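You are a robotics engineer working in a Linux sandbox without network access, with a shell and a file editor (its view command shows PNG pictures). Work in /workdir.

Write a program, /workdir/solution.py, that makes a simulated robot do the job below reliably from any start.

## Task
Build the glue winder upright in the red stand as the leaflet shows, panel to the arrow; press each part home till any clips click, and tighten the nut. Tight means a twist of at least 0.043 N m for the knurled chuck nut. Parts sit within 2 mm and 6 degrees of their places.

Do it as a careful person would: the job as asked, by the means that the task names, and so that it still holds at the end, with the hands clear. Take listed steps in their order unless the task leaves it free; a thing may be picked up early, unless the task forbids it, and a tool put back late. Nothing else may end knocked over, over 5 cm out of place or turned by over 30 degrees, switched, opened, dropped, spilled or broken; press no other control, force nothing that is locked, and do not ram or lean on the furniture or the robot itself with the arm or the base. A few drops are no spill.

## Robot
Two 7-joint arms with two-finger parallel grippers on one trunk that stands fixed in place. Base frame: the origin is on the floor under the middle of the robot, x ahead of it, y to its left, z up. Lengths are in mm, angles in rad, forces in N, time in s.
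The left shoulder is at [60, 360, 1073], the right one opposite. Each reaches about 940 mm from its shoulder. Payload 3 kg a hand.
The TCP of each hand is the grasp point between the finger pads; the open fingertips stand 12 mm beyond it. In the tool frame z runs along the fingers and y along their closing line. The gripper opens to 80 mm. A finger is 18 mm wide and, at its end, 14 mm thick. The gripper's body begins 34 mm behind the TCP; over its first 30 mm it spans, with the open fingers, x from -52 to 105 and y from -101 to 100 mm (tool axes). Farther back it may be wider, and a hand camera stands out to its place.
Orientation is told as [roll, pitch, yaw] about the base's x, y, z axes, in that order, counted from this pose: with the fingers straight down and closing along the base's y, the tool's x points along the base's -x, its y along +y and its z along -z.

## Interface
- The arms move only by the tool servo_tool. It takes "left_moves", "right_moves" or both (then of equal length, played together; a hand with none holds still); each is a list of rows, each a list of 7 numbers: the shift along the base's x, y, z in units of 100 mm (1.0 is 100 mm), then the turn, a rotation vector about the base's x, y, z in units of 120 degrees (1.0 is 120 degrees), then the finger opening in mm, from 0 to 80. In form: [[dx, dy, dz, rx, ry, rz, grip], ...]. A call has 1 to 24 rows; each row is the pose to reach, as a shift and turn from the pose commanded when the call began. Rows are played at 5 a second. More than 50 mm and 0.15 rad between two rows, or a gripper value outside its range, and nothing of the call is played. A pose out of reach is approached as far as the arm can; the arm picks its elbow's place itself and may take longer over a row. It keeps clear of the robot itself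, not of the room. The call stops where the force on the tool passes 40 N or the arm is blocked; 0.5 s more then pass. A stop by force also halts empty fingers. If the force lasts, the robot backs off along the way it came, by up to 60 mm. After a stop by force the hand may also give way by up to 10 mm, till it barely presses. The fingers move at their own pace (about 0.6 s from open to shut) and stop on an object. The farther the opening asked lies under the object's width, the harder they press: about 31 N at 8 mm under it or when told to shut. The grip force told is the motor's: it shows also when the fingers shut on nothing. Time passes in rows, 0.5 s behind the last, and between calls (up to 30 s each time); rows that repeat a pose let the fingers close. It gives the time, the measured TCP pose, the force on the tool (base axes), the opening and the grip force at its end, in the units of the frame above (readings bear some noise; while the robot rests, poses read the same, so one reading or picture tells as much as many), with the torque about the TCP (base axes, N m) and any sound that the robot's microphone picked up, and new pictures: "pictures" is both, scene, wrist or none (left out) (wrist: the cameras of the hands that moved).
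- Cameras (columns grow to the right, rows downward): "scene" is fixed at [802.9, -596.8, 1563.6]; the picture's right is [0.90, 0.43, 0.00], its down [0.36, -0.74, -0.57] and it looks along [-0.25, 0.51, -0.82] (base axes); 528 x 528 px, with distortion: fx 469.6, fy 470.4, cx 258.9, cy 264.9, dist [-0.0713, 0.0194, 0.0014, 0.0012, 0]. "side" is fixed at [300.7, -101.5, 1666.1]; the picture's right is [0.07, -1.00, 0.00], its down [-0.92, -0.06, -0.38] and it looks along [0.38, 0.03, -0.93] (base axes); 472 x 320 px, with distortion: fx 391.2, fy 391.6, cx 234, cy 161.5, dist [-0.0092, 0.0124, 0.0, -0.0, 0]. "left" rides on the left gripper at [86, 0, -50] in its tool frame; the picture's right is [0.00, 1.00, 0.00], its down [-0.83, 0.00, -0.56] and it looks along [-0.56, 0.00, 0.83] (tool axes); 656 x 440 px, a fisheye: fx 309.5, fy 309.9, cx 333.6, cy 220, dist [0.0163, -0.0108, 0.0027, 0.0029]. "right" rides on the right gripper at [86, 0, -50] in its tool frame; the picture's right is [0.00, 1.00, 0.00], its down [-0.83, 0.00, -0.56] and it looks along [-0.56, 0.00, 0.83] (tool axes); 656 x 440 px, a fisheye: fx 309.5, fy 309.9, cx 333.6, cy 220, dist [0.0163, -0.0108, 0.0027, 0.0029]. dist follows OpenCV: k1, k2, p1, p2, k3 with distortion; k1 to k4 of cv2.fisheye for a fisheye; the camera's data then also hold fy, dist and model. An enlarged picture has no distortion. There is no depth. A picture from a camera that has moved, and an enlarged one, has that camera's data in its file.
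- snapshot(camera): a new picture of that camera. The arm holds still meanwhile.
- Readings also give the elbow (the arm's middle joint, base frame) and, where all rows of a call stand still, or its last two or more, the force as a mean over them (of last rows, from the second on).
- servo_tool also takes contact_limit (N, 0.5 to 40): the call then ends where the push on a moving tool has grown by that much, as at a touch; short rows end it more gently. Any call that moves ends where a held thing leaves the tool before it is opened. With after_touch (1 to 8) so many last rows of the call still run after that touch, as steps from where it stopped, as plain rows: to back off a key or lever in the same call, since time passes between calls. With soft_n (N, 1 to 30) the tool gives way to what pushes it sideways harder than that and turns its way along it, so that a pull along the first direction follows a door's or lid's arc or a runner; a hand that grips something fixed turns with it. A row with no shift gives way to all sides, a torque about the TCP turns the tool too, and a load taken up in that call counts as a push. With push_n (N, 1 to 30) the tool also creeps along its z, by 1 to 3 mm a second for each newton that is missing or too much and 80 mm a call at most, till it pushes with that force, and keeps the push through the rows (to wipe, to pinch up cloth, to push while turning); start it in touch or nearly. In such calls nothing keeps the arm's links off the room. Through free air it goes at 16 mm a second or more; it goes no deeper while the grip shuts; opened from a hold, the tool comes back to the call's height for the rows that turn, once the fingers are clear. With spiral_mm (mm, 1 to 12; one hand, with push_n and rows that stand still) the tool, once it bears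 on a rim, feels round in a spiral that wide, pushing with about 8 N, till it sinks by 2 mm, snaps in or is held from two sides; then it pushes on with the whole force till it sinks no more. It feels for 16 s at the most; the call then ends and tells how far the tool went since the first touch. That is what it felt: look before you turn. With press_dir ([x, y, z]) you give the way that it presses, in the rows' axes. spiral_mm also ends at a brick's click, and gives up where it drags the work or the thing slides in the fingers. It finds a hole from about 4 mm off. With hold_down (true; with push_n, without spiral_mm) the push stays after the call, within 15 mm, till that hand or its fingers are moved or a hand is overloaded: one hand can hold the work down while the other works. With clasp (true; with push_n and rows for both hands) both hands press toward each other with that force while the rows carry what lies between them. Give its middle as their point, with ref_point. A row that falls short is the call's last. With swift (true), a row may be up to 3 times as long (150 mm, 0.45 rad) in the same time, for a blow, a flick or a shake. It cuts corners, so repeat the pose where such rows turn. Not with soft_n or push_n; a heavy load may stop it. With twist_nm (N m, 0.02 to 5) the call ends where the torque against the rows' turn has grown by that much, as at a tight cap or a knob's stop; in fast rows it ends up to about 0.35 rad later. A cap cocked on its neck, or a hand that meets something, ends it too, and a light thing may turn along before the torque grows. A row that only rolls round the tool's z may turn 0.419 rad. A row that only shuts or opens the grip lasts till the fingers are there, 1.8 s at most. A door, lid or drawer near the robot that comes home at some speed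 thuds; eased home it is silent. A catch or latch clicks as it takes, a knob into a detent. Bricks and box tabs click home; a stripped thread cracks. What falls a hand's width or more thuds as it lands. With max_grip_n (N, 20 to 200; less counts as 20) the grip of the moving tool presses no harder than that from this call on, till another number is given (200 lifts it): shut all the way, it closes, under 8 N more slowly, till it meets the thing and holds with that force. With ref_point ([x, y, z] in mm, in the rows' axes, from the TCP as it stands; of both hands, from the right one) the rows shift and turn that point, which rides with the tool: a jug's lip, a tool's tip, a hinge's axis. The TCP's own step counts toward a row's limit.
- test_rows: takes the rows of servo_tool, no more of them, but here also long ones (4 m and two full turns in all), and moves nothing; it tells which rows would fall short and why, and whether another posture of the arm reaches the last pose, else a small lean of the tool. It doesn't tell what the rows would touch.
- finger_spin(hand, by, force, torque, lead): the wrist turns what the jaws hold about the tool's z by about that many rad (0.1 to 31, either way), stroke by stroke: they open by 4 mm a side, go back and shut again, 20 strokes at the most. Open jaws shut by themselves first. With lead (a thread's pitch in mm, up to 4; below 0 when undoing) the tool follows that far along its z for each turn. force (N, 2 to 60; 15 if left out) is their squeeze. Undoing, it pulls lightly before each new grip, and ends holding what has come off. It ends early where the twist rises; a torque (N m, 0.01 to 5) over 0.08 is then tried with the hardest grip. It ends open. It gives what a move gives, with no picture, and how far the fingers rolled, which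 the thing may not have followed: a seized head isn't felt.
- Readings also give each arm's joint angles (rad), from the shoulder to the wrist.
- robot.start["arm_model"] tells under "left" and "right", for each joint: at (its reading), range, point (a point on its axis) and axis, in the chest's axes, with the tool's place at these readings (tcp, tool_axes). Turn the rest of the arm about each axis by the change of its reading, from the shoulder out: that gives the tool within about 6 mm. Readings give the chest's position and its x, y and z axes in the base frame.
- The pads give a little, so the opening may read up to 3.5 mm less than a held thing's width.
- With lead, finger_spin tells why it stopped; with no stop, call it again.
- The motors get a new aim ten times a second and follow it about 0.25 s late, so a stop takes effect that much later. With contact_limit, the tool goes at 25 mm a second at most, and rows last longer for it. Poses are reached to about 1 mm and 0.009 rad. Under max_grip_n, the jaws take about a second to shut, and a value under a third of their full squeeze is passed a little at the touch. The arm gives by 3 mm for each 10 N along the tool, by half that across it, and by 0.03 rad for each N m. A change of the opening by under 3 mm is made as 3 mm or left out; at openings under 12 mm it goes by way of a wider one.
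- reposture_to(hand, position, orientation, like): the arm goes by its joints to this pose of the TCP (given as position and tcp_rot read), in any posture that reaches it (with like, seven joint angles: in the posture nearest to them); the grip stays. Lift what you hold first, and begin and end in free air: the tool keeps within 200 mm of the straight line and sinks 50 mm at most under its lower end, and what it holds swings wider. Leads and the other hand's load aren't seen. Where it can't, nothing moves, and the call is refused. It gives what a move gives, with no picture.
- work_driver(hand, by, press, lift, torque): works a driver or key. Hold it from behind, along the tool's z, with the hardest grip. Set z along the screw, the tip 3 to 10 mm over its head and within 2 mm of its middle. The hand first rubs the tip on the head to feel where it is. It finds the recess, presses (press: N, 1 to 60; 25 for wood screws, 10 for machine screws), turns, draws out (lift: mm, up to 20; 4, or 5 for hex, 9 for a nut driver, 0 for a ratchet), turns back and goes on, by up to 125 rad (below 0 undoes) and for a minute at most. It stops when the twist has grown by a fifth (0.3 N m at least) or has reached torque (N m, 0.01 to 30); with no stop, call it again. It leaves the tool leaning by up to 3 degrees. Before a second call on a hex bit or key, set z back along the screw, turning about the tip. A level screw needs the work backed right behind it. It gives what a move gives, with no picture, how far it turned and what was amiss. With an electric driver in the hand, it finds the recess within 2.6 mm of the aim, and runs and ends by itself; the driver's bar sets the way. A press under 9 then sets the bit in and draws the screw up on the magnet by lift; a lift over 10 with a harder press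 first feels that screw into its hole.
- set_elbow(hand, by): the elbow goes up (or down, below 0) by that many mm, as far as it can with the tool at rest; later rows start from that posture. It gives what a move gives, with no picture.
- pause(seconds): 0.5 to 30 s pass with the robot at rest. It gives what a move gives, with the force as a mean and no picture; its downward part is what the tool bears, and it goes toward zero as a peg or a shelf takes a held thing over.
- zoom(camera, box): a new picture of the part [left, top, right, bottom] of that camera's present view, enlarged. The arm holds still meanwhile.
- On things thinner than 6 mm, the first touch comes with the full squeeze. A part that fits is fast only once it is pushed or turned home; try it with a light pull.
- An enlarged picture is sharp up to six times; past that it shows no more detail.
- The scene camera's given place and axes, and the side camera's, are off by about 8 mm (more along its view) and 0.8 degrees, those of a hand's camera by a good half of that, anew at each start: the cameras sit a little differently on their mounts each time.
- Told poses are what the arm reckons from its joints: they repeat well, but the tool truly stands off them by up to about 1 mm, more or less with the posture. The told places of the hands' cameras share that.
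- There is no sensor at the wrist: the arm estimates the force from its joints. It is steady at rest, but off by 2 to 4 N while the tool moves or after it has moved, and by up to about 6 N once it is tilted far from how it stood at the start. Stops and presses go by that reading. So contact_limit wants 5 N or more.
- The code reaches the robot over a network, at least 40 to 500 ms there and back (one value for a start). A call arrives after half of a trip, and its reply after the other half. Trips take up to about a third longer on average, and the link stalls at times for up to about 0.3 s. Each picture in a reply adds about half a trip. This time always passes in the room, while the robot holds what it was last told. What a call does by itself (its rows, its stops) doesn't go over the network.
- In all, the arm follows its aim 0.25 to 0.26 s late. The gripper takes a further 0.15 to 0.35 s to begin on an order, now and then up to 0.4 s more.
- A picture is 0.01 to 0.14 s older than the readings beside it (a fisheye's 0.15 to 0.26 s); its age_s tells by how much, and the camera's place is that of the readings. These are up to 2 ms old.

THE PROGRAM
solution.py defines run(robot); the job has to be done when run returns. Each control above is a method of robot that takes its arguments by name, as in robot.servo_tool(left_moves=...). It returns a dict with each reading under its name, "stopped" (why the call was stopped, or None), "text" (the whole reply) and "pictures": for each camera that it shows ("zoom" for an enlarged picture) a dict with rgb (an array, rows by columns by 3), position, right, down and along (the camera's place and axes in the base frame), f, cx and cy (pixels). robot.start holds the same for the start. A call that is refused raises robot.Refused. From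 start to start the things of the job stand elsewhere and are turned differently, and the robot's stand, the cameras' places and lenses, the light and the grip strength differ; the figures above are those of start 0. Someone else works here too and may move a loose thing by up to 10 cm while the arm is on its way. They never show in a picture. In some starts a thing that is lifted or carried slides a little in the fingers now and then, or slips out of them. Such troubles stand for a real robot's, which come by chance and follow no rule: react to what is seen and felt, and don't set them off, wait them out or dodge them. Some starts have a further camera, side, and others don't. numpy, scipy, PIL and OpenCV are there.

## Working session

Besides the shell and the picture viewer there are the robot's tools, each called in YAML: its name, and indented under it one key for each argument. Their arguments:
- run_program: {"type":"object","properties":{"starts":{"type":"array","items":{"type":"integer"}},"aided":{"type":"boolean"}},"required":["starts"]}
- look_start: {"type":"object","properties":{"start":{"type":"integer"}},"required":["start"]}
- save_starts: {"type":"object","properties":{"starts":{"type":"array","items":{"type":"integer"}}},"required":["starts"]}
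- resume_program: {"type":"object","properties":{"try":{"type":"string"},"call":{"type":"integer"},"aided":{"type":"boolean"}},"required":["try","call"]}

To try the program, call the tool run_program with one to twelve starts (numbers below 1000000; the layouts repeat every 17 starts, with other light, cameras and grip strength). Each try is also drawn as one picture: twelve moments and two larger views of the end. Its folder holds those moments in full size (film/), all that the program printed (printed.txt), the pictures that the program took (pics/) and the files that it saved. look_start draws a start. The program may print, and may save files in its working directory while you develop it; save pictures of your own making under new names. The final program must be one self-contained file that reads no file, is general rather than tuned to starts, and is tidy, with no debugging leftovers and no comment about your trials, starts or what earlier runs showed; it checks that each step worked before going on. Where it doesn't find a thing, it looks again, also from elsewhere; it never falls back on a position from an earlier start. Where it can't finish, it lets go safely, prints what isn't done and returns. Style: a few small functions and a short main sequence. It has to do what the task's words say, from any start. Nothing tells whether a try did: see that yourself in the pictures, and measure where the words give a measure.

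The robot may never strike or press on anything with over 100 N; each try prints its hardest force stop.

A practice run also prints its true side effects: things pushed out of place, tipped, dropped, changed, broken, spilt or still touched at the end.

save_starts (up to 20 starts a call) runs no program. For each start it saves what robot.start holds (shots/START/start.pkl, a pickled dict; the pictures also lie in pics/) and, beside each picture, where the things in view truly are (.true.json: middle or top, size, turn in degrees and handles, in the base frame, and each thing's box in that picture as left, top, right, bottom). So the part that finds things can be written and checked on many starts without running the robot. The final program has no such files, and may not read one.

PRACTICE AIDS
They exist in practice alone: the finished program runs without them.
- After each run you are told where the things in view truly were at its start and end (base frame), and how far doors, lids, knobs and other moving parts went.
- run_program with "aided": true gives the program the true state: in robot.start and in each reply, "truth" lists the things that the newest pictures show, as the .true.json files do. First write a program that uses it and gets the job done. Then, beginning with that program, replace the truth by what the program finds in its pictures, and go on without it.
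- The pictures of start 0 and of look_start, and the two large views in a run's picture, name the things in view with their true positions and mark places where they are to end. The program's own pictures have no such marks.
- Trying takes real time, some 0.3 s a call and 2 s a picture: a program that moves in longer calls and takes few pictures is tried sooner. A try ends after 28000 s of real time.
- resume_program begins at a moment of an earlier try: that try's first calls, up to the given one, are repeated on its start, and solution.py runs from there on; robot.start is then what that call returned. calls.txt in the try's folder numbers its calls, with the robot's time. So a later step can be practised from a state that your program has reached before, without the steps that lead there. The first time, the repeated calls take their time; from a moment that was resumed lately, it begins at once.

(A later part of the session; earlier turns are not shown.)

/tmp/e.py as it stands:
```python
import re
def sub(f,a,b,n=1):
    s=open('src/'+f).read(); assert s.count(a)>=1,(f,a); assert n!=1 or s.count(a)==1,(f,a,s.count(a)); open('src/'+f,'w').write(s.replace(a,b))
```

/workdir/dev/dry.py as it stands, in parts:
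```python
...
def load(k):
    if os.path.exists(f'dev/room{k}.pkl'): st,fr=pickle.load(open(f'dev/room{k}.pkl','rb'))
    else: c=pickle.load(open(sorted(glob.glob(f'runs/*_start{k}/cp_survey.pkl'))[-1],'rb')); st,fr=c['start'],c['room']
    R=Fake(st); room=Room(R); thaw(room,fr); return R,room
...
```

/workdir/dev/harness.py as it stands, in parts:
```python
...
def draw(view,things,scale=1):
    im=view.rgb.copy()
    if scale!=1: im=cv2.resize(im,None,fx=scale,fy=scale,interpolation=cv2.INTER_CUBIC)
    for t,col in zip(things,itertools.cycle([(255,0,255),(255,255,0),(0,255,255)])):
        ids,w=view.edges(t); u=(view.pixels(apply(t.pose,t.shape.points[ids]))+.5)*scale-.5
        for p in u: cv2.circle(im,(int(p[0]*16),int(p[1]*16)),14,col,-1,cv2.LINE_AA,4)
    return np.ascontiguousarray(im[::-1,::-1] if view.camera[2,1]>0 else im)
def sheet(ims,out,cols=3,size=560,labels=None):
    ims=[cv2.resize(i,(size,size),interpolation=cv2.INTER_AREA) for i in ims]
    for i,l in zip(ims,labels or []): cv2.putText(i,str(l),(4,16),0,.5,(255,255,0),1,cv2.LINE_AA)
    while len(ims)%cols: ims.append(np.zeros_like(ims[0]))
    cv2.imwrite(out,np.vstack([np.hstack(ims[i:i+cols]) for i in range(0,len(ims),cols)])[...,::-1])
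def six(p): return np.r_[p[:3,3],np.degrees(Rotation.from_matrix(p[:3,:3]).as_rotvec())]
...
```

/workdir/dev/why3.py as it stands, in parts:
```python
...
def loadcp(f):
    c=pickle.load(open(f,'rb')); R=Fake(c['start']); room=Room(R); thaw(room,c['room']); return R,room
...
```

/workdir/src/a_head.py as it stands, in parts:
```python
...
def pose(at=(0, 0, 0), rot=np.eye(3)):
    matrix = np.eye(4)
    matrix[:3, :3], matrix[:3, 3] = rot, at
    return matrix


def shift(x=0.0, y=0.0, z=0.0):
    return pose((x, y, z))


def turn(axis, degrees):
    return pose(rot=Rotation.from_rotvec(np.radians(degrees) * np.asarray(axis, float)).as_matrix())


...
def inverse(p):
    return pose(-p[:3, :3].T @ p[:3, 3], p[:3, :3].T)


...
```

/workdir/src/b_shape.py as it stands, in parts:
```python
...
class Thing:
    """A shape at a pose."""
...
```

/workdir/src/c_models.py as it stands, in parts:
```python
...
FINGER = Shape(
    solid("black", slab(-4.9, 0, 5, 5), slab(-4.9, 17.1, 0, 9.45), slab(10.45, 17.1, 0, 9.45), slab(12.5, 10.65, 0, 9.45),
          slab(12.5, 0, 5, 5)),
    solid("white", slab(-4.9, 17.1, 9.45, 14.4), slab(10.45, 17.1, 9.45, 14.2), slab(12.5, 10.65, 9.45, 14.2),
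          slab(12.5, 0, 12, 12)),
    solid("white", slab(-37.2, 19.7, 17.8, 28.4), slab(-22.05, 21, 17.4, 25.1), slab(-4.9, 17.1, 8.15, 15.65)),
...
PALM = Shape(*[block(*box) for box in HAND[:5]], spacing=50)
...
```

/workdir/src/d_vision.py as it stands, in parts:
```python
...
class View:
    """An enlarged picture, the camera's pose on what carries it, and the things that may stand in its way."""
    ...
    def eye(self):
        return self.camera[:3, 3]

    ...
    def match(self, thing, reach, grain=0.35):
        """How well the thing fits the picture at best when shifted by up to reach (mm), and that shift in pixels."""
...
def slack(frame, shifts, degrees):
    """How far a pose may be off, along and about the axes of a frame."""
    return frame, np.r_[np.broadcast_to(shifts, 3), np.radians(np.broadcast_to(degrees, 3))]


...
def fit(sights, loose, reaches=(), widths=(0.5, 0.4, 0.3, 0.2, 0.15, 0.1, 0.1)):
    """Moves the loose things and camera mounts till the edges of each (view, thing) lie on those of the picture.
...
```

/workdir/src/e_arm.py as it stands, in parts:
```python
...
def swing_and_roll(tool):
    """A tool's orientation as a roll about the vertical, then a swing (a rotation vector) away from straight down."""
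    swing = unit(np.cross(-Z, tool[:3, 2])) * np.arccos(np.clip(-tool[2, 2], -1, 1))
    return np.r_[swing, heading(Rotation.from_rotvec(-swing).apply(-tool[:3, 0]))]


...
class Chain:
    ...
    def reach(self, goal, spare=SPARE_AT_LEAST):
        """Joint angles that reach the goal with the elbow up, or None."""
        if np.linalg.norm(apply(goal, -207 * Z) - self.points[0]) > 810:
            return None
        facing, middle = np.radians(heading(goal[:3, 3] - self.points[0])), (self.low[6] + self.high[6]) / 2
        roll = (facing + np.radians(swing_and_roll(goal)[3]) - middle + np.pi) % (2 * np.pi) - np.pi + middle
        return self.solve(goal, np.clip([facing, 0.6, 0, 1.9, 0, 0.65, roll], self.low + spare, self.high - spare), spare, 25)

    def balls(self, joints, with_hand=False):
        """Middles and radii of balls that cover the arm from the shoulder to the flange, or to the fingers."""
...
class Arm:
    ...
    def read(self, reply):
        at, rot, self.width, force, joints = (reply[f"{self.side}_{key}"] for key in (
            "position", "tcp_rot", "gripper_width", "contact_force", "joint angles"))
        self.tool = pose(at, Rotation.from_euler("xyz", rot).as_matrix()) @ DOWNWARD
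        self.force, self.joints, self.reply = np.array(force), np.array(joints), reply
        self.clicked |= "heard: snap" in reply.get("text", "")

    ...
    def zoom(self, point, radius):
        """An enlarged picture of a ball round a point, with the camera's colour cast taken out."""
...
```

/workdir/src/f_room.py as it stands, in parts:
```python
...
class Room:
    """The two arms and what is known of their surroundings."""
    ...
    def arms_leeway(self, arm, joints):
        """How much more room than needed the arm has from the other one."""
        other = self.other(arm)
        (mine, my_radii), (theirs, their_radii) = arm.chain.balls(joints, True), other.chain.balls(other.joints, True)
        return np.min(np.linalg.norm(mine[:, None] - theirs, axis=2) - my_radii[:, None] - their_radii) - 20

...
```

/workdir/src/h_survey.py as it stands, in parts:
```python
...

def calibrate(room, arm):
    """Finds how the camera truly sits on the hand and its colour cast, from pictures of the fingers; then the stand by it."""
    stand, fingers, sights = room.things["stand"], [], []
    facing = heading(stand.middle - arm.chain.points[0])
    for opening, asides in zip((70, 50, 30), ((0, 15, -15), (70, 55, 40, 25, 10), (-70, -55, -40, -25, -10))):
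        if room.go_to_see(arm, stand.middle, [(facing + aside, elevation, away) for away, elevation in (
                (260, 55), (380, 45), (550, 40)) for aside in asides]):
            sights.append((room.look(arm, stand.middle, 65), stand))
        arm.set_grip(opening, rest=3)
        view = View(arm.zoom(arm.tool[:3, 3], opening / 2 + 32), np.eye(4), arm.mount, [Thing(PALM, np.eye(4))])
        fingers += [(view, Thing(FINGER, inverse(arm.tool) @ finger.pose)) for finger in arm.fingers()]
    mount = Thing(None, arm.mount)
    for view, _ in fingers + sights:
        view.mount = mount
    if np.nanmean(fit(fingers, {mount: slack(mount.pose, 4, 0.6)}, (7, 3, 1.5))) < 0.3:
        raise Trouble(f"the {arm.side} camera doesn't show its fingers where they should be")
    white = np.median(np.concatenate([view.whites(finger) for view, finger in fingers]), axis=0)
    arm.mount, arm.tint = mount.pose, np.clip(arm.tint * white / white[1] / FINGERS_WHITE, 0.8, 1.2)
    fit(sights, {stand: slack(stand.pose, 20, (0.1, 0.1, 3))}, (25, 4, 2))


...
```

View /tmp/a.jpg

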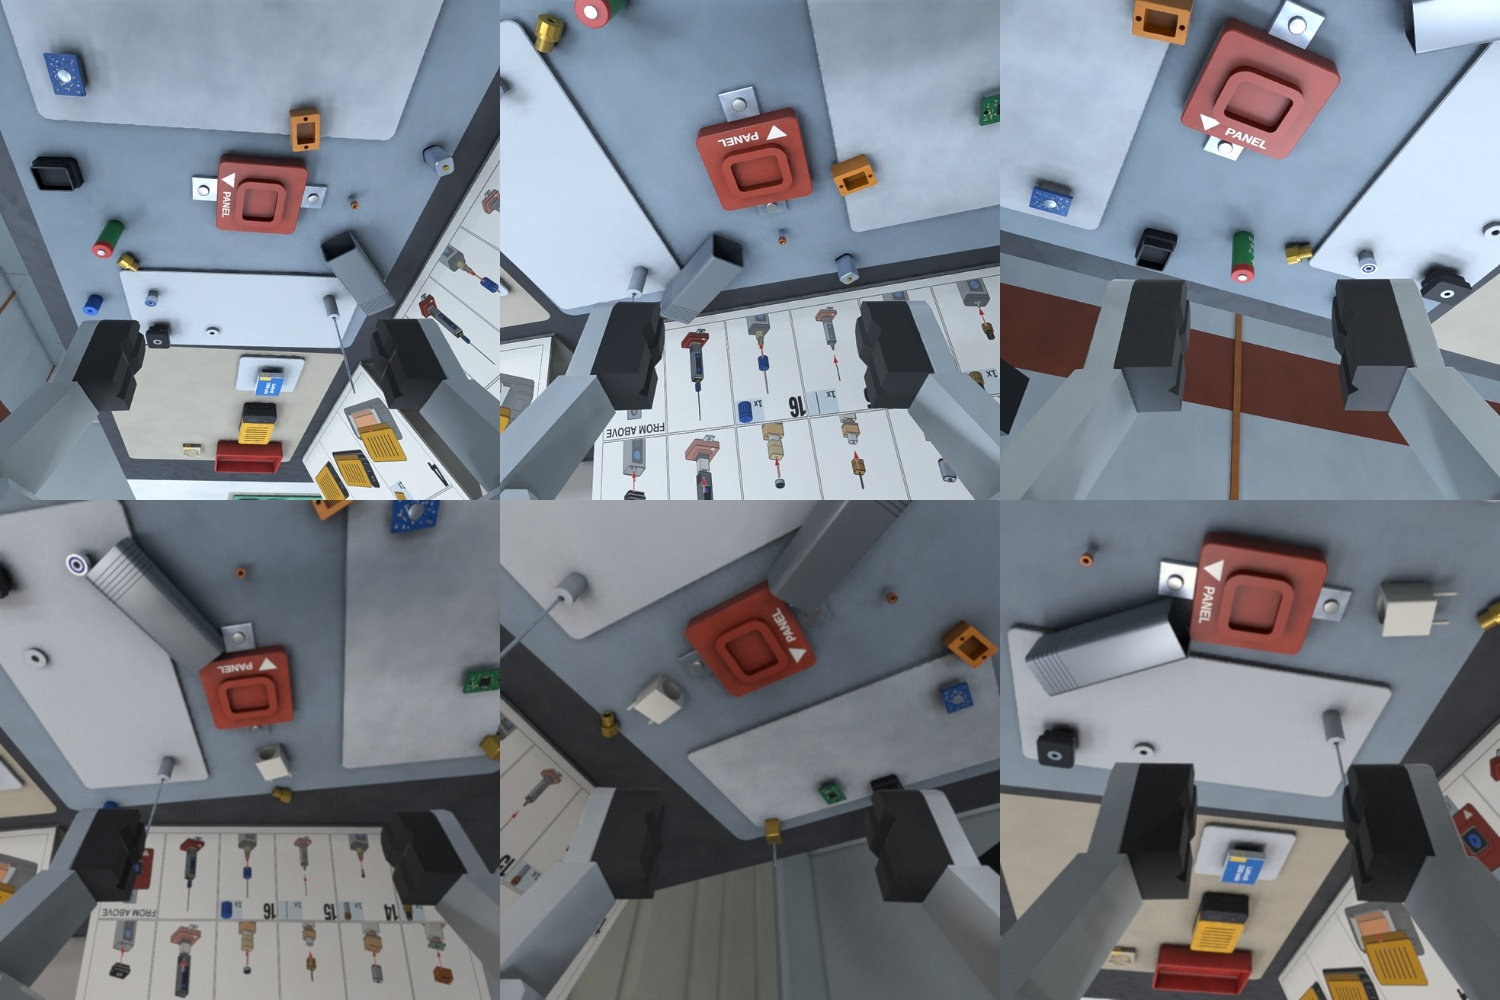

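```bash
cd /workdir; cat dev/lib.py | head -20; cat > dev/fcal.py <<'E'
import os; os.environ['OPENBLAS_NUM_THREADS']='1'
exec(open('/workdir/dev/lib.py').read()); cv2.setNumThreads(1)
import glob,json,types
def sets(run):
    o=pickle.load(open(glob.glob(f'runs/{run}/cp_*.pkl')[0],'rb')); room=Room(types.SimpleNamespace(start=o['start'],Refused=Trouble))
    out=[]
    for f in sorted(glob.glob(f'runs/{run}/pics/*zoom.json'))[:22]:
        j=json.load(open(f)); j['rgb']=cv2.imread(f[:-4]+'png')[...,::-1].copy(); out.append((f,j))
    return room,out
if __name__=='__main__':
    room,out=sets(sys.argv[1])
    for f,j in out: print(f[-13:],{k:v for k,v in j.items() if k in('f','cx','cy','camera','box')})
    print(list(j))
E
timeout 100 python3 dev/fcal.py 039_start44;  timeout 100 python3 dev/fcal.py 039_start45
```

```text
import glob
for f in sorted(glob.glob('/workdir/src/[a-x]_*.py'))+['/workdir/dev/harness.py']: exec(compile(open(f).read(),f,'exec'))
002_zoom.json {'f': 303.9, 'cx': 324.6, 'cy': 330.2}
005_zoom.json {'f': 303.9, 'cx': 327.0, 'cy': 330.2}
007_zoom.json {'f': 1147.1, 'cx': 328.4, 'cy': 464.6}
011_zoom.json {'f': 1291.4, 'cx': 328.1, 'cy': 312.3}
014_zoom.json {'f': 396.3, 'cx': 328.1, 'cy': 246.4}
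017_zoom.json {'f': 1285.8, 'cx': 328.4, 'cy': 310.0}
019_zoom.json {'f': 470.1, 'cx': 329.4, 'cy': 190.9}
023_zoom.json {'f': 1285.8, 'cx': 323.8, 'cy': 310.0}
026_zoom.json {'f': 575.4, 'cx': 328.1, 'cy': 116.0}
034_zoom.json {'f': 303.9, 'cx': 327.0, 'cy': 330.2}
036_zoom.json {'f': 303.9, 'cx': 329.3, 'cy': 330.2}
039_zoom.json {'f': 1145.3, 'cx': 328.3, 'cy': 468.5}
043_zoom.json {'f': 1281.2, 'cx': 326.1, 'cy': 310.1}
045_zoom.json {'f': 396.3, 'cx': 328.1, 'cy': 246.4}
048_zoom.json {'f': 1281.2, 'cx': 326.1, 'cy': 307.8}
050_zoom.json {'f': 470.1, 'cx': 329.4, 'cy': 190.9}
054_zoom.json {'f': 1285.8, 'cx': 328.4, 'cy': 310.0}
057_zoom.json {'f': 575.4, 'cx': 328.1, 'cy': 116.0}
065_zoom.json {'f': 303.9, 'cx': 324.6, 'cy': 330.2}
067_zoom.json {'f': 303.9, 'cx': 329.3, 'cy': 330.2}
070_zoom.json {'f': 1146.2, 'cx': 324.0, 'cy': 464.9}
074_zoom.json {'f': 1281.2, 'cx': 326.1, 'cy': 305.5}
['position', 'right', 'down', 'along', 'f', 'cx', 'cy', 'age_s', 'rgb']
002_zoom.json {'f': 303.9, 'cx': 327.0, 'cy': 330.2}
005_zoom.json {'f': 303.9, 'cx': 327.0, 'cy': 330.2}
007_zoom.json {'f': 1154.4, 'cx': 326.3, 'cy': 467.6}
011_zoom.json {'f': 1281.2, 'cx': 326.1, 'cy': 307.8}
014_zoom.json {'f': 393.3, 'cx': 323.2, 'cy': 248.4}
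016_zoom.json {'f': 1281.2, 'cx': 330.7, 'cy': 307.8}
019_zoom.json {'f': 464.8, 'cx': 323.0, 'cy': 193.6}
023_zoom.json {'f': 1281.2, 'cx': 326.1, 'cy': 307.8}
025_zoom.json {'f': 570.4, 'cx': 322.5, 'cy': 118.0}
033_zoom.json {'f': 303.9, 'cx': 329.3, 'cy': 330.2}
035_zoom.json {'f': 303.9, 'cx': 329.3, 'cy': 330.2}
038_zoom.json {'f': 1830.8, 'cx': 331.5, 'cy': -201.4}
040_zoom.json {'f': 1147.1, 'cx': 328.4, 'cy': 464.6}
043_zoom.json {'f': 1148.0, 'cx': 328.1, 'cy': 460.7}
047_zoom.json {'f': 1281.2, 'cx': 326.1, 'cy': 307.8}
049_zoom.json {'f': 393.3, 'cx': 323.2, 'cy': 248.4}
052_zoom.json {'f': 1281.2, 'cx': 326.1, 'cy': 307.8}
054_zoom.json {'f': 464.8, 'cx': 323.0, 'cy': 193.6}
058_zoom.json {'f': 1281.2, 'cx': 326.1, 'cy': 305.5}
061_zoom.json {'f': 570.4, 'cx': 322.5, 'cy': 118.0}
068_zoom.json {'f': 303.9, 'cx': 331.6, 'cy': 330.2}
071_zoom.json {'f': 303.9, 'cx': 329.3, 'cy': 330.2}
['position', 'right', 'down', 'along', 'f', 'cx', 'cy', 'age_s', 'rgb']
```

```bash
cd /workdir; cat >> dev/fcal.py <<'E'
def fingersets(run):
    room,out=sets(run); res=[]; cur=[]
    for f,j in out:
        k=[i for i,(lo,hi) in enumerate(((385,410),(455,490),(555,600))) if lo<j['f']<hi]
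        if k: 
            if k[0]==0: cur=[]
            cur.append((j,(70,50,30)[k[0]]))
            if len(cur)==3: res.append(cur); cur=[]
    return room,res
def build(arm,cur):
    fingers=[]; mount=Thing(None,arm.mount)
    for j,w in cur:
        v=View(j,np.eye(4),arm.mount,[Thing(PALM,np.eye(4))]); v.mount=mount
        fingers+=[(v,Thing(FINGER,turn(Z,s)@shift(y=(w+.1)/2))) for s in (0,180)]
    return fingers,mount
E
cat > /tmp/f1.py <<'E'
exec(open('/workdir/dev/fcal.py').read().replace("__name__=='__main__'","0"))
ims=[]
for run,side in (('039_start44',0),('039_start45',1)):
    room,res=fingersets(run); arm=room.arms[side]
    fingers,mount=build(arm,res[0]); ims.append(draw(fingers[2][0],[f for v,f in fingers[2:4]]))
    print([ (round(float(s),2),o) for s,o in (v.match(f,7,.35) for v,f in fingers)])
    sh=fit(fingers,{mount:slack(mount.pose,4,.6)},(7,3,1.5)); print(run,sh,six(inverse(arm.mount)@mount.pose))
    ims.append(draw(fingers[2][0],[f for v,f in fingers[2:4]])); ims.append(draw(fingers[4][0],[f for v,f in fingers[4:6]]))
sheet(ims,'/tmp/a.jpg',cols=3,size=600)
E
timeout 200 python3 /tmp/f1.py
```

```text
[(0.12, array([28.5, 34.5])), (0.1, array([-3. , 34.5])), (0.16, array([29.25, 42.75])), (0.12, array([-2.25, 42.75])), (0.12, array([29.25, 47.25])), (0.14, array([ 2.25, 51.75]))]
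039_start44 [0.23 0.19 0.22 0.23 0.14 0.14] [-1.99 -5.82  7.89  0.22 -0.15  0.16]
[(0.09, array([36. , 34.5])), (0.16, array([-12. ,  31.5])), (0.1, array([36. , 40.5])), (0.14, array([-4.5 , 38.25])), (0.13, array([42.75, 45.  ])), (0.2, array([ 9., 45.]))]
039_start45 [0.11 0.31 0.09 0.23 0.08 0.29] [-4.58 -1.91 11.87  0.43  0.4  -0.21]
```

View /tmp/a.jpg

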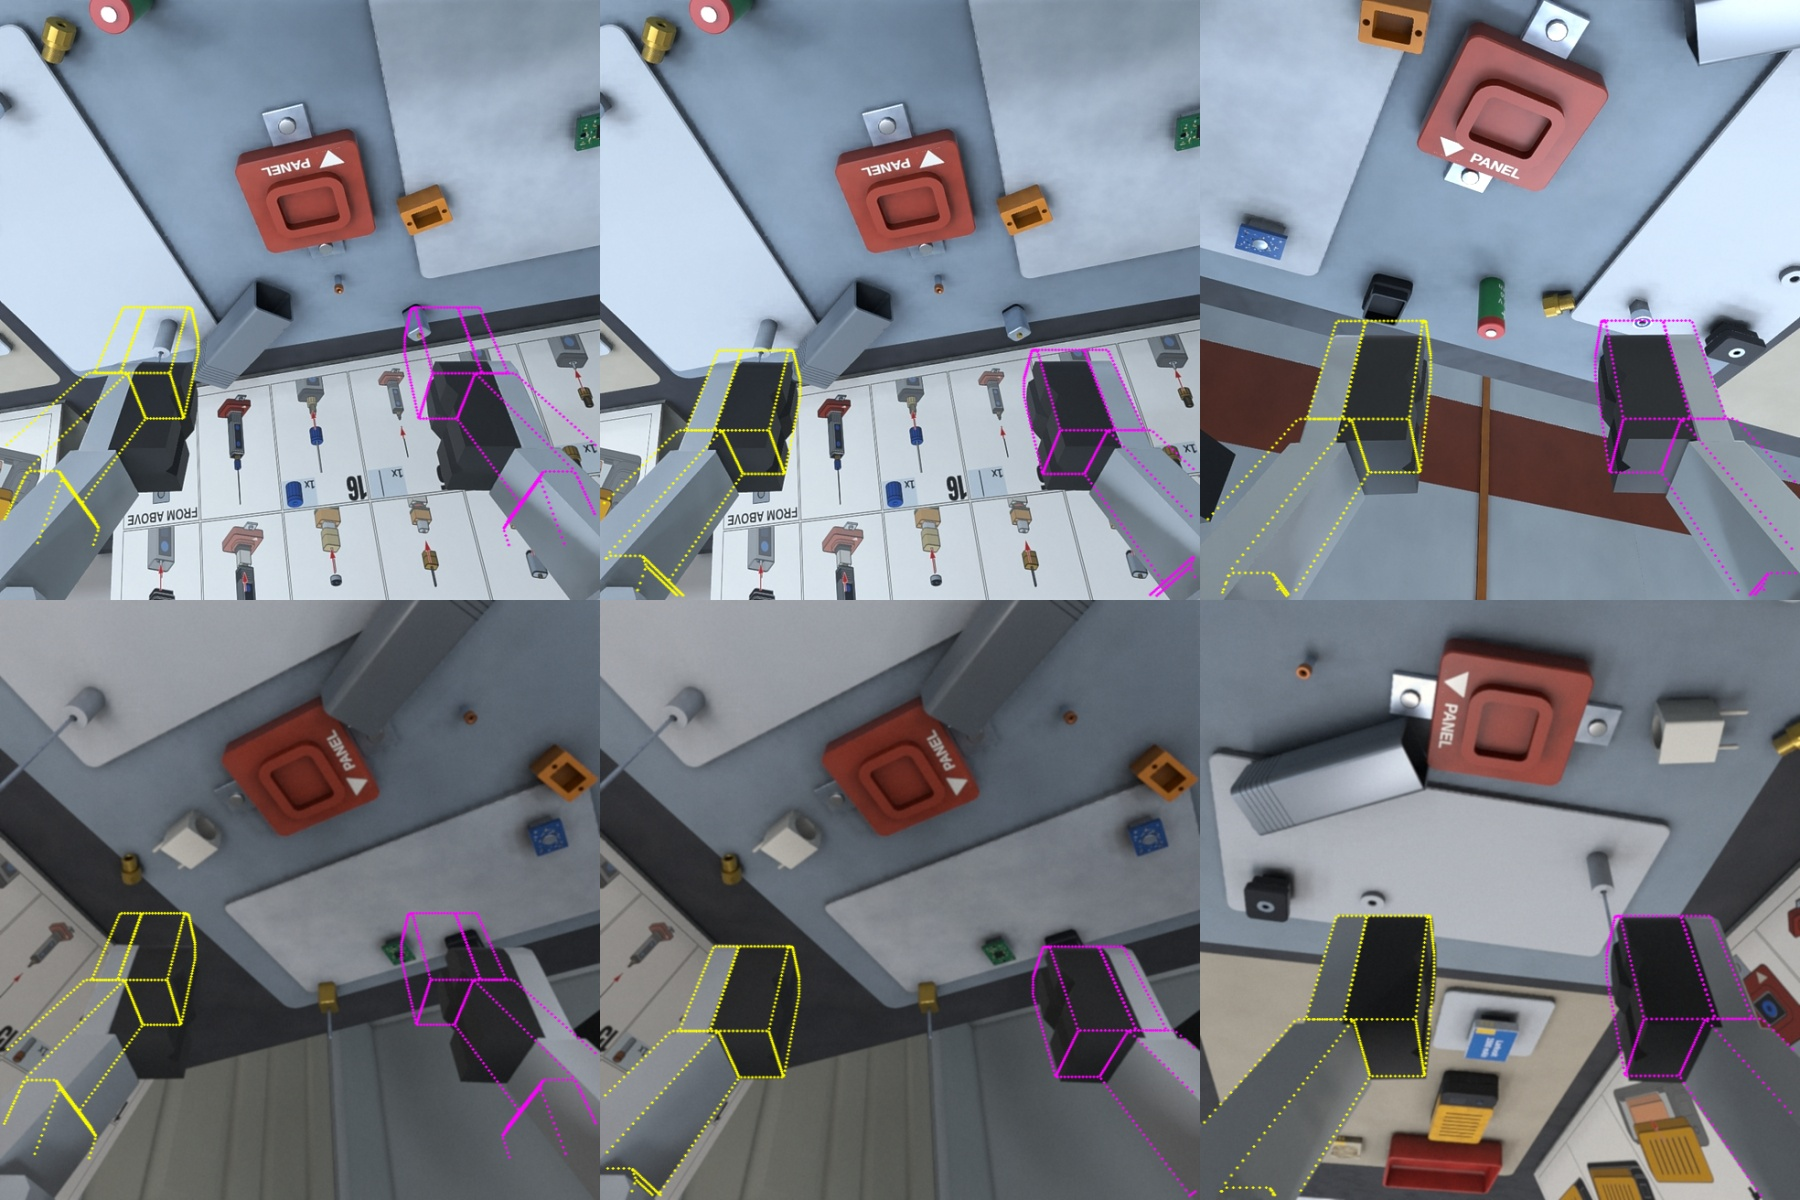

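```bash
cd /workdir; python3 - <<'E'
exec(open('/tmp/e.py').read())
sub('h_survey.py','''def calibrate(room, arm):''','''def find_mount(fingers, mount):
    """Moves the camera's mount till each (view, finger) agrees, and tells how well they do then, from 0 to 1."""
    def agreement(at):
        mount.pose = at
        return sum(view.match(finger, 18, 0.6)[0] for view, finger in fingers)

    mount.pose = max([mount.pose @ shift(z=depth) for depth in range(-27, 28, 3)], key=agreement)
    fit(fingers, {mount: slack(mount.pose, (8, 8, 2), 0.01)}, (18, 6, 3), ())
    return np.nanmean(fit(fingers, {mount: slack(mount.pose, 4, 0.6)}, (3, 1.5)))


def calibrate(room, arm):''')
sub('h_survey.py','if np.nanmean(fit(fingers, {mount: slack(mount.pose, 4, 0.6)}, (7, 3, 1.5))) < 0.3:','if find_mount(fingers, mount) < 0.3:')
E
cat > /tmp/f2.py <<'E'
exec(open('/workdir/dev/fcal.py').read().replace("__name__=='__main__'","0"))
for run in sys.argv[1:]:
    try: room,res=fingersets(run)
    except Exception as e: print(run,repr(e)); continue
    for cur in res[:2]:
        j=cur[0][0]
        best=None
        for arm in room.arms:
            fingers,mount=build(arm,cur); t=time.time(); s=find_mount(fingers,mount); a=six(inverse(arm.mount)@mount.pose); t=time.time()-t
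            fingers,mount=build(arm,cur); s0=np.nanmean(fit(fingers,{mount:slack(mount.pose,4,.6)},(7,3,1.5))); b=six(inverse(arm.mount)@mount.pose)
            print(run,'new %.2f'%s,a,'old %.2f'%s0,b,'%.1fs'%t); break
E
(timeout 500 python3 /tmp/f2.py $(ls runs | grep -E '^039') > /tmp/o1 &  timeout 500 python3 /tmp/f2.py $(ls runs | grep -E '^038') > /tmp/o2; wait); cat /tmp/o1 /tmp/o2
```

```text
039_start44 new 0.44 [-2.31 -7.87 10.62 -0.15  0.15  0.3 ] old 0.19 [-2.13 -5.49  7.55  0.32  0.    0.26] 0.5s
039_start44 new 0.41 [-2.5  -8.3  10.39 -0.33  0.26  0.29] old 0.19 [-2.07 -5.99  7.53  0.23 -0.07  0.22] 0.4s
039_start45 new 0.43 [-4.26 -2.9  15.5  -0.51 -0.4  -0.32] old 0.08 [-2.63 -3.81  7.18  0.71  0.15  0.  ] 0.4s
039_start45 new 0.44 [-4.1  -2.94 15.46 -0.51 -0.48 -0.29] old 0.09 [-2.57 -4.25  8.5   0.1   0.04  0.03] 0.4s
039_start47 new 0.44 [ 3.63 -0.68 10.93  0.19  0.07  0.49] old 0.44 [ 3.66 -0.65 10.92  0.21  0.05  0.49] 0.4s
039_start47 new 0.56 [-3.56 -1.36 -2.56 -0.37  0.43  0.03] old 0.56 [-3.56 -1.36 -2.55 -0.37  0.43  0.03] 0.5s
039_start49 new 0.50 [-4.22 -3.22  2.6  -0.06 -0.42 -0.11] old 0.49 [-4.2  -3.22  2.59 -0.06 -0.43 -0.1 ] 0.5s
039_start49 new 0.47 [-5.27 -3.9  10.91  0.03  0.22 -0.06] old 0.47 [-5.25 -3.87 10.89  0.05  0.21 -0.05] 0.4s
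039_start50 new 0.58 [-0.68  2.57  4.73 -0.52 -0.44 -0.13] old 0.58 [-0.67  2.57  4.73 -0.53 -0.44 -0.13] 0.5s
039_start50 new 0.42 [-3.23 -1.2  -3.47  0.08 -0.13 -0.45] old 0.42 [-3.21 -1.2  -3.47  0.08 -0.13 -0.44] 0.6s
039_start51 new 0.46 [-3.31  0.34 -5.7  -0.07 -0.72 -0.26] old 0.46 [-3.25  0.32 -5.69 -0.08 -0.74 -0.25] 0.5s
039_start51 new 0.52 [ 1.68 -2.2   5.95  0.07  0.46  0.08] old 0.52 [ 1.67 -2.19  5.94  0.07  0.46  0.08] 0.5s
038_start39 new 0.49 [ 1.18 -1.41 -3.08  0.26 -0.09  0.13] old 0.49 [ 1.17 -1.41 -3.08  0.26 -0.09  0.13] 0.6s
038_start39 new 0.52 [ 0.4   2.49 -0.72 -0.1   0.01 -0.47] old 0.52 [ 0.4   2.49 -0.72 -0.1   0.01 -0.47] 0.5s
038_start40 new 0.51 [ 0.42 -5.5  -9.32 -0.12 -0.19  0.16] old 0.51 [ 0.43 -5.5  -9.32 -0.12 -0.19  0.16] 0.6s
038_start40 new 0.46 [ 1.81 -2.34  0.76  0.47 -0.15 -0.22] old 0.47 [ 1.73 -2.32  0.75  0.48 -0.12 -0.24] 0.5s
038_start41 new 0.47 [ 1.51 -7.07  9.29 -0.21  0.35 -0.1 ] old 0.47 [ 1.5  -7.04  9.27 -0.18  0.35 -0.11] 0.4s
038_start41 new 0.59 [-0.59  4.81 -5.8   0.41  0.44 -0.33] old 0.59 [-0.59  4.8  -5.8   0.4   0.44 -0.33] 0.5s
038_start42 new 0.47 [-0.42 -1.28  7.14 -0.03 -0.09 -0.12] old 0.47 [-0.42 -1.27  7.13 -0.02 -0.1  -0.12] 0.4s
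038_start42 new 0.50 [-3.74  3.8   4.28  0.4  -0.1  -0.03] old 0.50 [-3.72  3.79  4.28  0.39 -0.11 -0.03] 0.5s
038_start46 new 0.43 [-3.35 -1.27  6.48 -0.18  0.16  0.08] old 0.43 [-3.23 -1.27  6.47 -0.17  0.11  0.11] 0.5s
038_start46 new 0.54 [ 0.51  0.58  4.55 -0.25 -0.19 -0.11] old 0.54 [ 0.5   0.58  4.55 -0.25 -0.19 -0.11] 0.5s
```

```bash
cd /workdir; cat dev/why3.py | head -30; cat dev/dry.py | head -60; ls runs/039_start49 runs/039_start49/film; sed -n 125,160p runs/039_start49/calls.txt | tr '\n' ';'
```

```text
import sys; args=sys.argv[1:]; sys.argv=sys.argv[:1]
exec(open('dev/dry.py').read())
def loadcp(f):
    c=pickle.load(open(f,'rb')); R=Fake(c['start']); room=Room(R); thaw(room,c['room']); return R,room
if args:
    R,room=loadcp(args[0]); part=PARTS[[x for x in PARTS if x.startswith(args[1])][0]]
    pl=Planner(room,part); at=pl.at
    for pl.spare in (SPARE_AT_EASE,SPARE_AT_LEAST):
      for leans in (SQUARE,ASKEW):
        H=pl.holds_at(at,leans); print('holds',len(H),'reach',sum(pl.reaches(h.arm,h.tool) for h in H),collections.Counter(label(h.grasp).split('/')[-1] for h in H))
        if leans is ASKEW: continue
        for goals in pl.stopovers((UPRIGHT,ON_FRONT,ON_SIDE)):
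            ms=[m for m in (pl.best_move(at,[g],leans) for g in goals) if m]
            print('  goals',len(goals),goals and goals[0][:3,3].round(),goals and goals[0][2,:3].round(),'moves',len(ms),[label(m.grasp) for m in ms[:3]],'on',[bool(pl.toward_seat(m.goal,0)) for m in ms[:4]],pl.patience)
import os; os.environ['OPENBLAS_NUM_THREADS']='1'
exec(open('/workdir/dev/lib.py').read()); cv2.setNumThreads(1)
import types, glob, collections, traceback
STEP=2.5; DEPTH=5
class Fake:
    class Refused(Exception): pass
    def __init__(s,start):
        s.start=start; s.o=dict(start); s.ch={k:Chain(start,k) for k in('left','right')}; s.calls=0; s.rows=0; s.short=0; s.held={}
        for c in s.ch.values(): c.low=c.low-0.02; c.high=c.high+0.02
        s.cmd={k:pose(start[k+'_position'],Rotation.from_euler('xyz',start[k+'_tcp_rot']).as_matrix())@DOWNWARD for k in s.ch}
    def put(s,k,tool,j):
        s.cmd[k]=tool; s.o.update({k+'_position':tool[:3,3],k+'_tcp_rot':Rotation.from_matrix((tool@inverse(DOWNWARD))[:3,:3]).as_euler('xyz'),k+'_joint angles':j,'stopped':None})
    def reposture_to(s,hand,position,orientation,like):
        s.calls+=1; s.rows+=25; s.rep=getattr(s,'rep',0)+1
        s.put(hand,pose(position,Rotation.from_euler('xyz',orientation).as_matrix())@DOWNWARD,np.array(like)); return dict(s.o)
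    def servo_tool(s,**kw):
        s.calls+=1
        for k in s.ch:
            rows=kw.get(k+'_moves')
            if not rows: continue
            assert len(rows)<=24
            s.rows+=len(rows)+2.5; c0=last=s.cmd[k]; j=np.array(s.o[k+'_joint angles'])
            for r in rows:
                t=pose(c0[:3,3]+100*np.array(r[:3]),Rotation.from_rotvec(np.radians(120)*np.array(r[3:6])).as_matrix()@c0[:3,:3])
                assert distance(t,last)<=50 and np.radians(angle(t,last))<=.15,('row',distance(t,last),angle(t,last))
                n=s.ch[k].solve(t,j,0,25)
                if n is None: s.short+=1; s.where=traceback.extract_stack()[-4].name
                else: j=n
                last=t
            s.put(k,last,j); s.o[k+'_gripper_width']=max(rows[-1][6],s.held.get(k,0))
        return dict(s.o)
def load(k):
    if os.path.exists(f'dev/room{k}.pkl'): st,fr=pickle.load(open(f'dev/room{k}.pkl','rb'))
    else: c=pickle.load(open(sorted(glob.glob(f'runs/*_start{k}/cp_survey.pkl'))[-1],'rb')); st,fr=c['start'],c['room']
    R=Fake(st); room=Room(R); thaw(room,fr); return R,room
rng=np.random.default_rng(int(os.environ.get('SEED',0)))
Room.look=lambda s,*a,**k: types.SimpleNamespace(colour_share=lambda t:1)
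def lock_on(sights,loose,reach):
    for t in loose: t.pose=pose(rng.normal(0,.3,3))@t.pose
fit=lambda sights,*a,**k: np.ones(len(sights))
best_of=lambda views,thing,*a: lock_on(0,[thing],0)
sight=lambda *a,**k:.6
def press(arm,force,depth): arm.go(path(arm.aim,shift(z=DEPTH-depth)@arm.aim))
_grip,_let=grip,let_go
LINE=[]
def grip(room,move):
    room.arms[0].robot.held[move.arm.side]=move.grasp.width-1; _grip(room,move)
    LINE.append('%s:%s%s%s'%(move.grasp.part.name[:3]+move.grasp.part.name[-1],move.arm.side[0],label(move.grasp),'' if move.last or move.goal is None else '>up' if move.goal[2,2]>.9 else '>lay'))
def let_go(room,arm): arm.robot.held[arm.side]=0; return _let(room,arm)
def note(*a):
    if os.environ.get('V'): print(*a)
_stroke=Spanner.stroke
def stroke(s):
    _stroke(s)
    if not LINE[-1].startswith('arc'): LINE.append('arc%s%d'%(s.arm.side[0],s.length))
    return s.turned>THREAD
Spanner.stroke=stroke
LEAN=[0]
def sight_in_build(room,arm,part,thing):
    if part.name=='rod' and 'nut' in room.built and LEAN[0]: LEAN[0]=0; thing.pose=thing.pose@turn(Z,a:=rng.uniform(0,360))@turn(X,5.5)@turn(Z,-a)
runs/039_start49:
calls.txt
cp_cell_sleeve.pkl
cp_clear_round_stand.pkl
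cp_contact_board.pkl
cp_survey.pkl
cp_tail_piece.pkl
d069_m.jpg
d069_m.pkl
d077_s.jpg
d077_s.pkl
d080_s.jpg
d080_s.pkl
d090_s.jpg
d090_s.pkl
d096_m.jpg
d096_m.pkl
d107_s.jpg
d107_s.pkl
d110_s.jpg
d110_s.pkl
d118_s.jpg
d118_s.pkl
d123_m.jpg
d123_m.pkl
d133_s.jpg
d133_s.pkl
d136_s.jpg
d136_s.pkl
d147_s.jpg
d147_s.pkl
film
film.png
log.txt
pics
printed.txt
solution.py
tiles.pkl

runs/039_start49/film:
00_0s.png
01_20s.png
02_42s.png
03_67s.png
04_90s.png
05_110s.png
06_166s.png
07_198s.png
08_232s.png
09_291s.png
10_341s.png
11_393s.png
125 264.7 s servo_tool;126 266.4 s servo_tool;127 268.1 s servo_tool;128 272.4 s servo_tool;129 276.1 s servo_tool;130 280.6 s servo_tool;131 282.7 s servo_tool;132 282.8 s zoom;133 283.1 s zoom;134 285.8 s servo_tool;135 286.0 s zoom;136 286.2 s zoom;137 288.9 s servo_tool;138 290.0 s servo_tool;139 291.1 s servo_tool;140 292.2 s servo_tool;141 293.2 s servo_tool;142 294.3 s servo_tool;143 296.0 s servo_tool;144 298.1 s servo_tool;145 300.2 s servo_tool;146 300.3 s zoom;147 300.6 s zoom;148 305.6 s servo_tool;149 307.1 s servo_tool;150 307.9 s servo_tool;151 309.0 s servo_tool;152 309.9 s servo_tool;153 312.5 s servo_tool;154 314.8 s servo_tool;155 315.7 s servo_tool;156 317.3 s servo_tool;157 318.1 s servo_tool;158 320.2 s servo_tool;159 321.5 s servo_tool;160 322.4 s servo_tool;
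```

View /workdir/runs/039_start49/film.png

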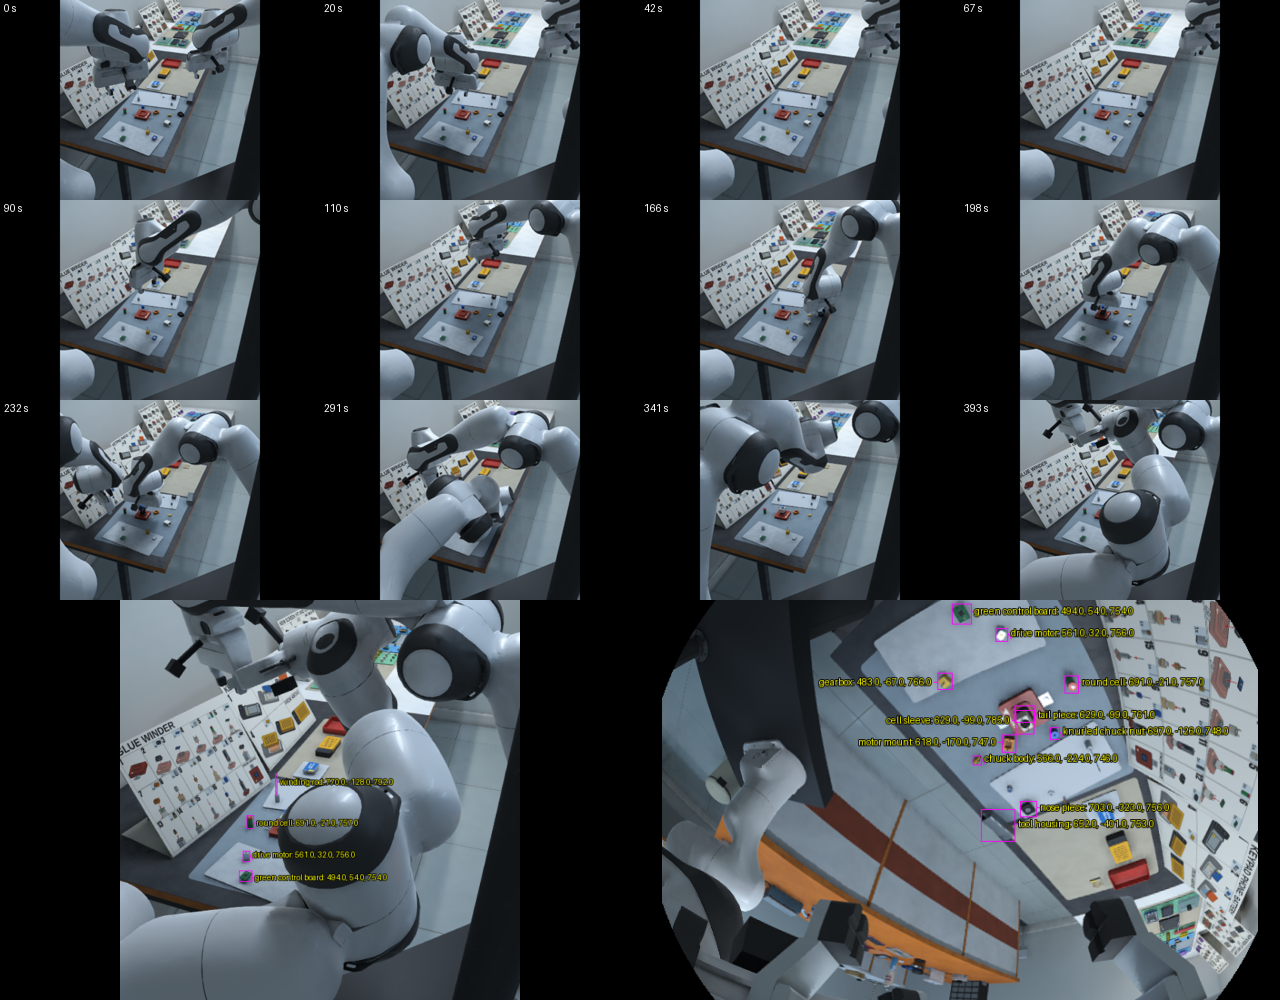

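```bash
cd /workdir; sed -n 60,100p dev/dry.py; cat dev/dryall.sh; cat > /tmp/g.py <<'E'
import sys; sys.argv=sys.argv[:1]
exec(open('dev/why3.py').read())
R,room=loadcp('runs/039_start49/cp_cell_sleeve.pkl'); c=pickle.load(open('runs/039_start49/cp_cell_sleeve.pkl','rb'))
for a,aim in zip(room.arms,c['room']['aims']):
    j=a.chain.reach(aim); print(a.side,aim[:3,3],swing_and_roll(aim),j); a.joints=j; a.tool=a.aim=aim
    print(a.chain.balls(j,True)[0].round())
print(room.arms_leeway(room.arms[0],room.arms[0].joints), room.things['stand'].pose[:3,3])
E
timeout 100 python3 /tmp/g.py; sed -n 30,46p runs/039_start49/log.txt | cut -c1-200; grep -n "   #" runs/039_start49/log.txt | cut -c1-220 | head -20
```

```text
    if part.name=='rod' and 'nut' in room.built and LEAN[0]: LEAN[0]=0; thing.pose=thing.pose@turn(Z,a:=rng.uniform(0,360))@turn(X,5.5)@turn(Z,-a)
    arm.clicked=part.has_clips and not os.environ.get('NOCLICK')
    return .6
_ms=make_sure
def make_sure(room,arm,part): arm.clicked=not os.environ.get('NOCLICK'); return _ms(room,arm,part)
def dry(k):
    R,room=load(k); LINE.clear(); t00=time.time(); fails=[]; LEAN[0]=1
    for n,step,a in [('clear',clear_round_stand,()),*[(n,build_in,(p,)) for n,p in PARTS.items()],('tighten',tighten,()),('stand_rod',stand_rod,()),('withdraw',withdraw,())]:
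        t0=time.time()
        try:
            if a and n not in room.things: raise Trouble('missing')
            step(room,*a)
        except Trouble as e:
            fails.append(f'!! {n}: {e} '+'/'.join(f.name for f in traceback.extract_tb(e.__traceback__)[1:]))
            if os.environ.get('STOP'): globals().update(room=room,R=R); raise
            for x in room.arms: x.load=None; R.held.clear(); R.put(x.side,x.home,x.chain.reach(x.home)); x.read(R.o); x.aim=x.tool
        if a:
            part=a[0]; room.things[n]=Thing(part.shape,room.things[part.base].pose@shift(z=part.seat))
            if n not in room.built: room.built.append(n)
            if n=='rod': room.things[n].pose=room.things[n].pose@turn(Z,b:=rng.uniform(0,360))@turn(X,7)@turn(Z,-b)
        if time.time()-t0>8: LINE.append('(%.0fs)'%(time.time()-t0))
    print(k,'L%d'%(int(k)%17),' '.join(l for l in LINE if os.environ.get('ALL') or not l.endswith('/0')),'| calls',R.calls,'sim %.0f'%(R.rows/5),'short',R.short,getattr(R,'where',''),'rep',getattr(R,'rep',0),'cpu %.0f'%(time.time()-t00),flush=True)
    for f in fails: print('     ',f,flush=True)
if __name__=='__main__':
    for k in sys.argv[1:]: dry(k)
cd /workdir; S=${1:-dry}; (timeout 560 python3 dev/$S.py 0 36 37 18 20 22 41 42 > /tmp/d1.txt 2>&1 &  timeout 560 python3 dev/$S.py 23 24 25 26 29 31 33 46 48 > /tmp/d2.txt 2>&1; wait); cat /tmp/d1.txt /tmp/d2.txt | cut -c1-260 | sed 's/  */ /g'
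left [ 625.08 -103.3   829.33] [   0.75   -0.73    0.   -134.88] [ 1.59  1.52 -1.19  1.27  0.25  1.06 -1.46]
[[  60.  360. 1073.]
 [  94.  201. 1066.]
 [ 129.   41. 1059.]
 [ 207.  -11. 1030.]
 [ 285.  -63. 1001.]
 [ 363. -114.  972.]
 [ 467. -150.  994.]
 [ 415. -183.  892.]
 [ 495. -236.  938.]
 [ 535. -196.  905.]
 [ 547. -105.  863.]
 [ 625. -182.  862.]
 [ 608. -122.  925.]
 [ 613. -116.  840.]]
right [634.65  62.68 941.94] [  0.    -0.     0.   -89.82] [ 1.1   0.74 -0.62  1.46  0.46  1.09  1.96]
[[  60. -360. 1073.]
 [ 140. -254. 1167.]
 [ 221. -148. 1262.]
 [ 304. -104. 1234.]
 [ 387.  -59. 1205.]
 [ 470.  -15. 1177.]
 [ 530.   84. 1149.]
 [ 576.  -27. 1149.]
 [ 635.   63. 1157.]
 [ 635.   63. 1092.]
 [ 580.   62. 1007.]
 [ 690.   63. 1007.]
 [ 634.  133. 1012.]
 [ 635.   63.  962.]]
58.266003630658844 [629.74 -98.55 740.35]
    home_in [-0.26 -0.12 -0.16] [-0.4 -0.1 -0.1] None
  width 18.2 of 19.1 17.4
 sight 107 moved [ 0.39  0.22  0.91  8.11 -0.16  0.4 ] build [-0.38  0.03 -0.11] in stand [ 1.1   0.43 36.48  8.15 -0.32  0.3 ] last [ 0.24  0.23 14.13  0.06  0.08 -0.04] 0.30
 sight 110 moved [ 0.04 -0.11 -0.03 -0.1  -0.03 -0.06] build [ 0.04 -0.53  0.25] in stand [ 0.57  0.64 30.76  0.26  0.2  -0.28] last [ 0.25  0.17 14.15 -0.02  0.03 -0.26] 0.37
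    home_in [ 0.44 -0.05  2.23] [ 0.9 -0.8  1.5] None
    home_in [ 0.24 -0.15 -0.37] [ 1.4 -1.   1. ] None
    home_in [-0.26 -0.05  0.53] [-1.8  0.1  2.6] None
    home_in [-0.16  0.05  0.33] [ 0.5 -0.8  1. ] None
 sight 118 moved [ 0.27  0.24  0.07  0.2   0.51 -0.56] build [0.18 0.34 0.03] in stand [ 0.63  0.04 21.29  0.18  0.54 -0.82] last [ 0.27  0.18 14.14  0.02 -0.03 -0.16] 0.52
SEATED contact board [ 0.36 -0.13  0.05  0.16  0.57 -0.66] 0.52 
TRUTH tail [ 0.3  0.4 20.5]/0 cont [ 0.3  0.4 22.5]/0
checkpoint contact board call 118 t None cpu 40 MB 487
cell sleeve left 90/60 last []
 measure cell sleeve True moved [-0.38 -0.18  0.81] 0.7 [ 520.18 -174.71  749.47   80.48  -47.82  -47.82] low -0.47 vs truth [-0.18  0.3  -0.53] yaw -61.0 tilt 90.0
cell sleeve left 90/60 last []
    home_in [-0.2  -0.49  1.97] [-0.1 -2.4 -1.4] None
    home_in [ 0.    0.21 -0.23] [ 0.6 -2.6 -0.9] None
56:   # 142 servo_tool heard: snap
63:   # 148 servo_tool left hand out of reach, approached as far as the arm can: row 11 (row 11: the arm would meet the other arm; short by 16.0 mm and 0.0 rad)
91:   # 153 servo_tool stopped in row 8 (right hand): the force on the tool passed its limit at 59 N (the readings are from after the stop) (hand on the other arm); the commanded pose is now the measured one
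122:   # 158 servo_tool stopped in row 5 (left hand): the force on the tool passed its limit at 54 N (the readings are from after the stop) (hand on the other arm); the commanded pose is now the measured one
150:   # 163 servo_tool stopped in row 4 (left hand): the force on the tool passed its limit at 54 N (the readings are from after the stop) (hand on the other arm); the commanded pose is now the measured one
178:   # 168 servo_tool stopped in row 4 (left hand): the force on the tool passed its limit at 50 N (the readings are from after the stop) (hand on the other arm); the commanded pose is now the measured one
206:   # 173 servo_tool stopped in row 7 (left hand): the force on the tool passed its limit at 52 N (the readings are from after the stop) (hand on the other arm); the commanded pose is now the measured one
233:   # 178 servo_tool stopped in row 6 (right hand): the force on the tool passed its limit at 40 N (the readings are from after the stop) (hand on the other arm); the commanded pose is now the measured one
250:   # 187 servo_tool stopped in row 4 (left hand): the force on the tool passed its limit at 56 N (the readings are from after the stop) (hand on the other arm); the commanded pose is now the measured one
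264:   # 196 servo_tool left hand out of reach, approached as far as the arm can: row 3 (row 3: the arm would meet the other arm; short by 18.0 mm and 0.0 rad)
281:   # 205 servo_tool left hand out of reach, approached as far as the arm can: row 1 (row 1: the arm would meet the other arm; short by 9.0 mm and 0.0 rad)
298:   # 214 servo_tool left hand out of reach, approached as far as the arm can: row 1 (row 1: the arm would meet the other arm; short by 9.0 mm and 0.0 rad)
315:   # 223 servo_tool left hand out of reach, approached as far as the arm can: row 1 (row 1: the arm would meet the other arm; short by 9.0 mm and 0.0 rad)
```

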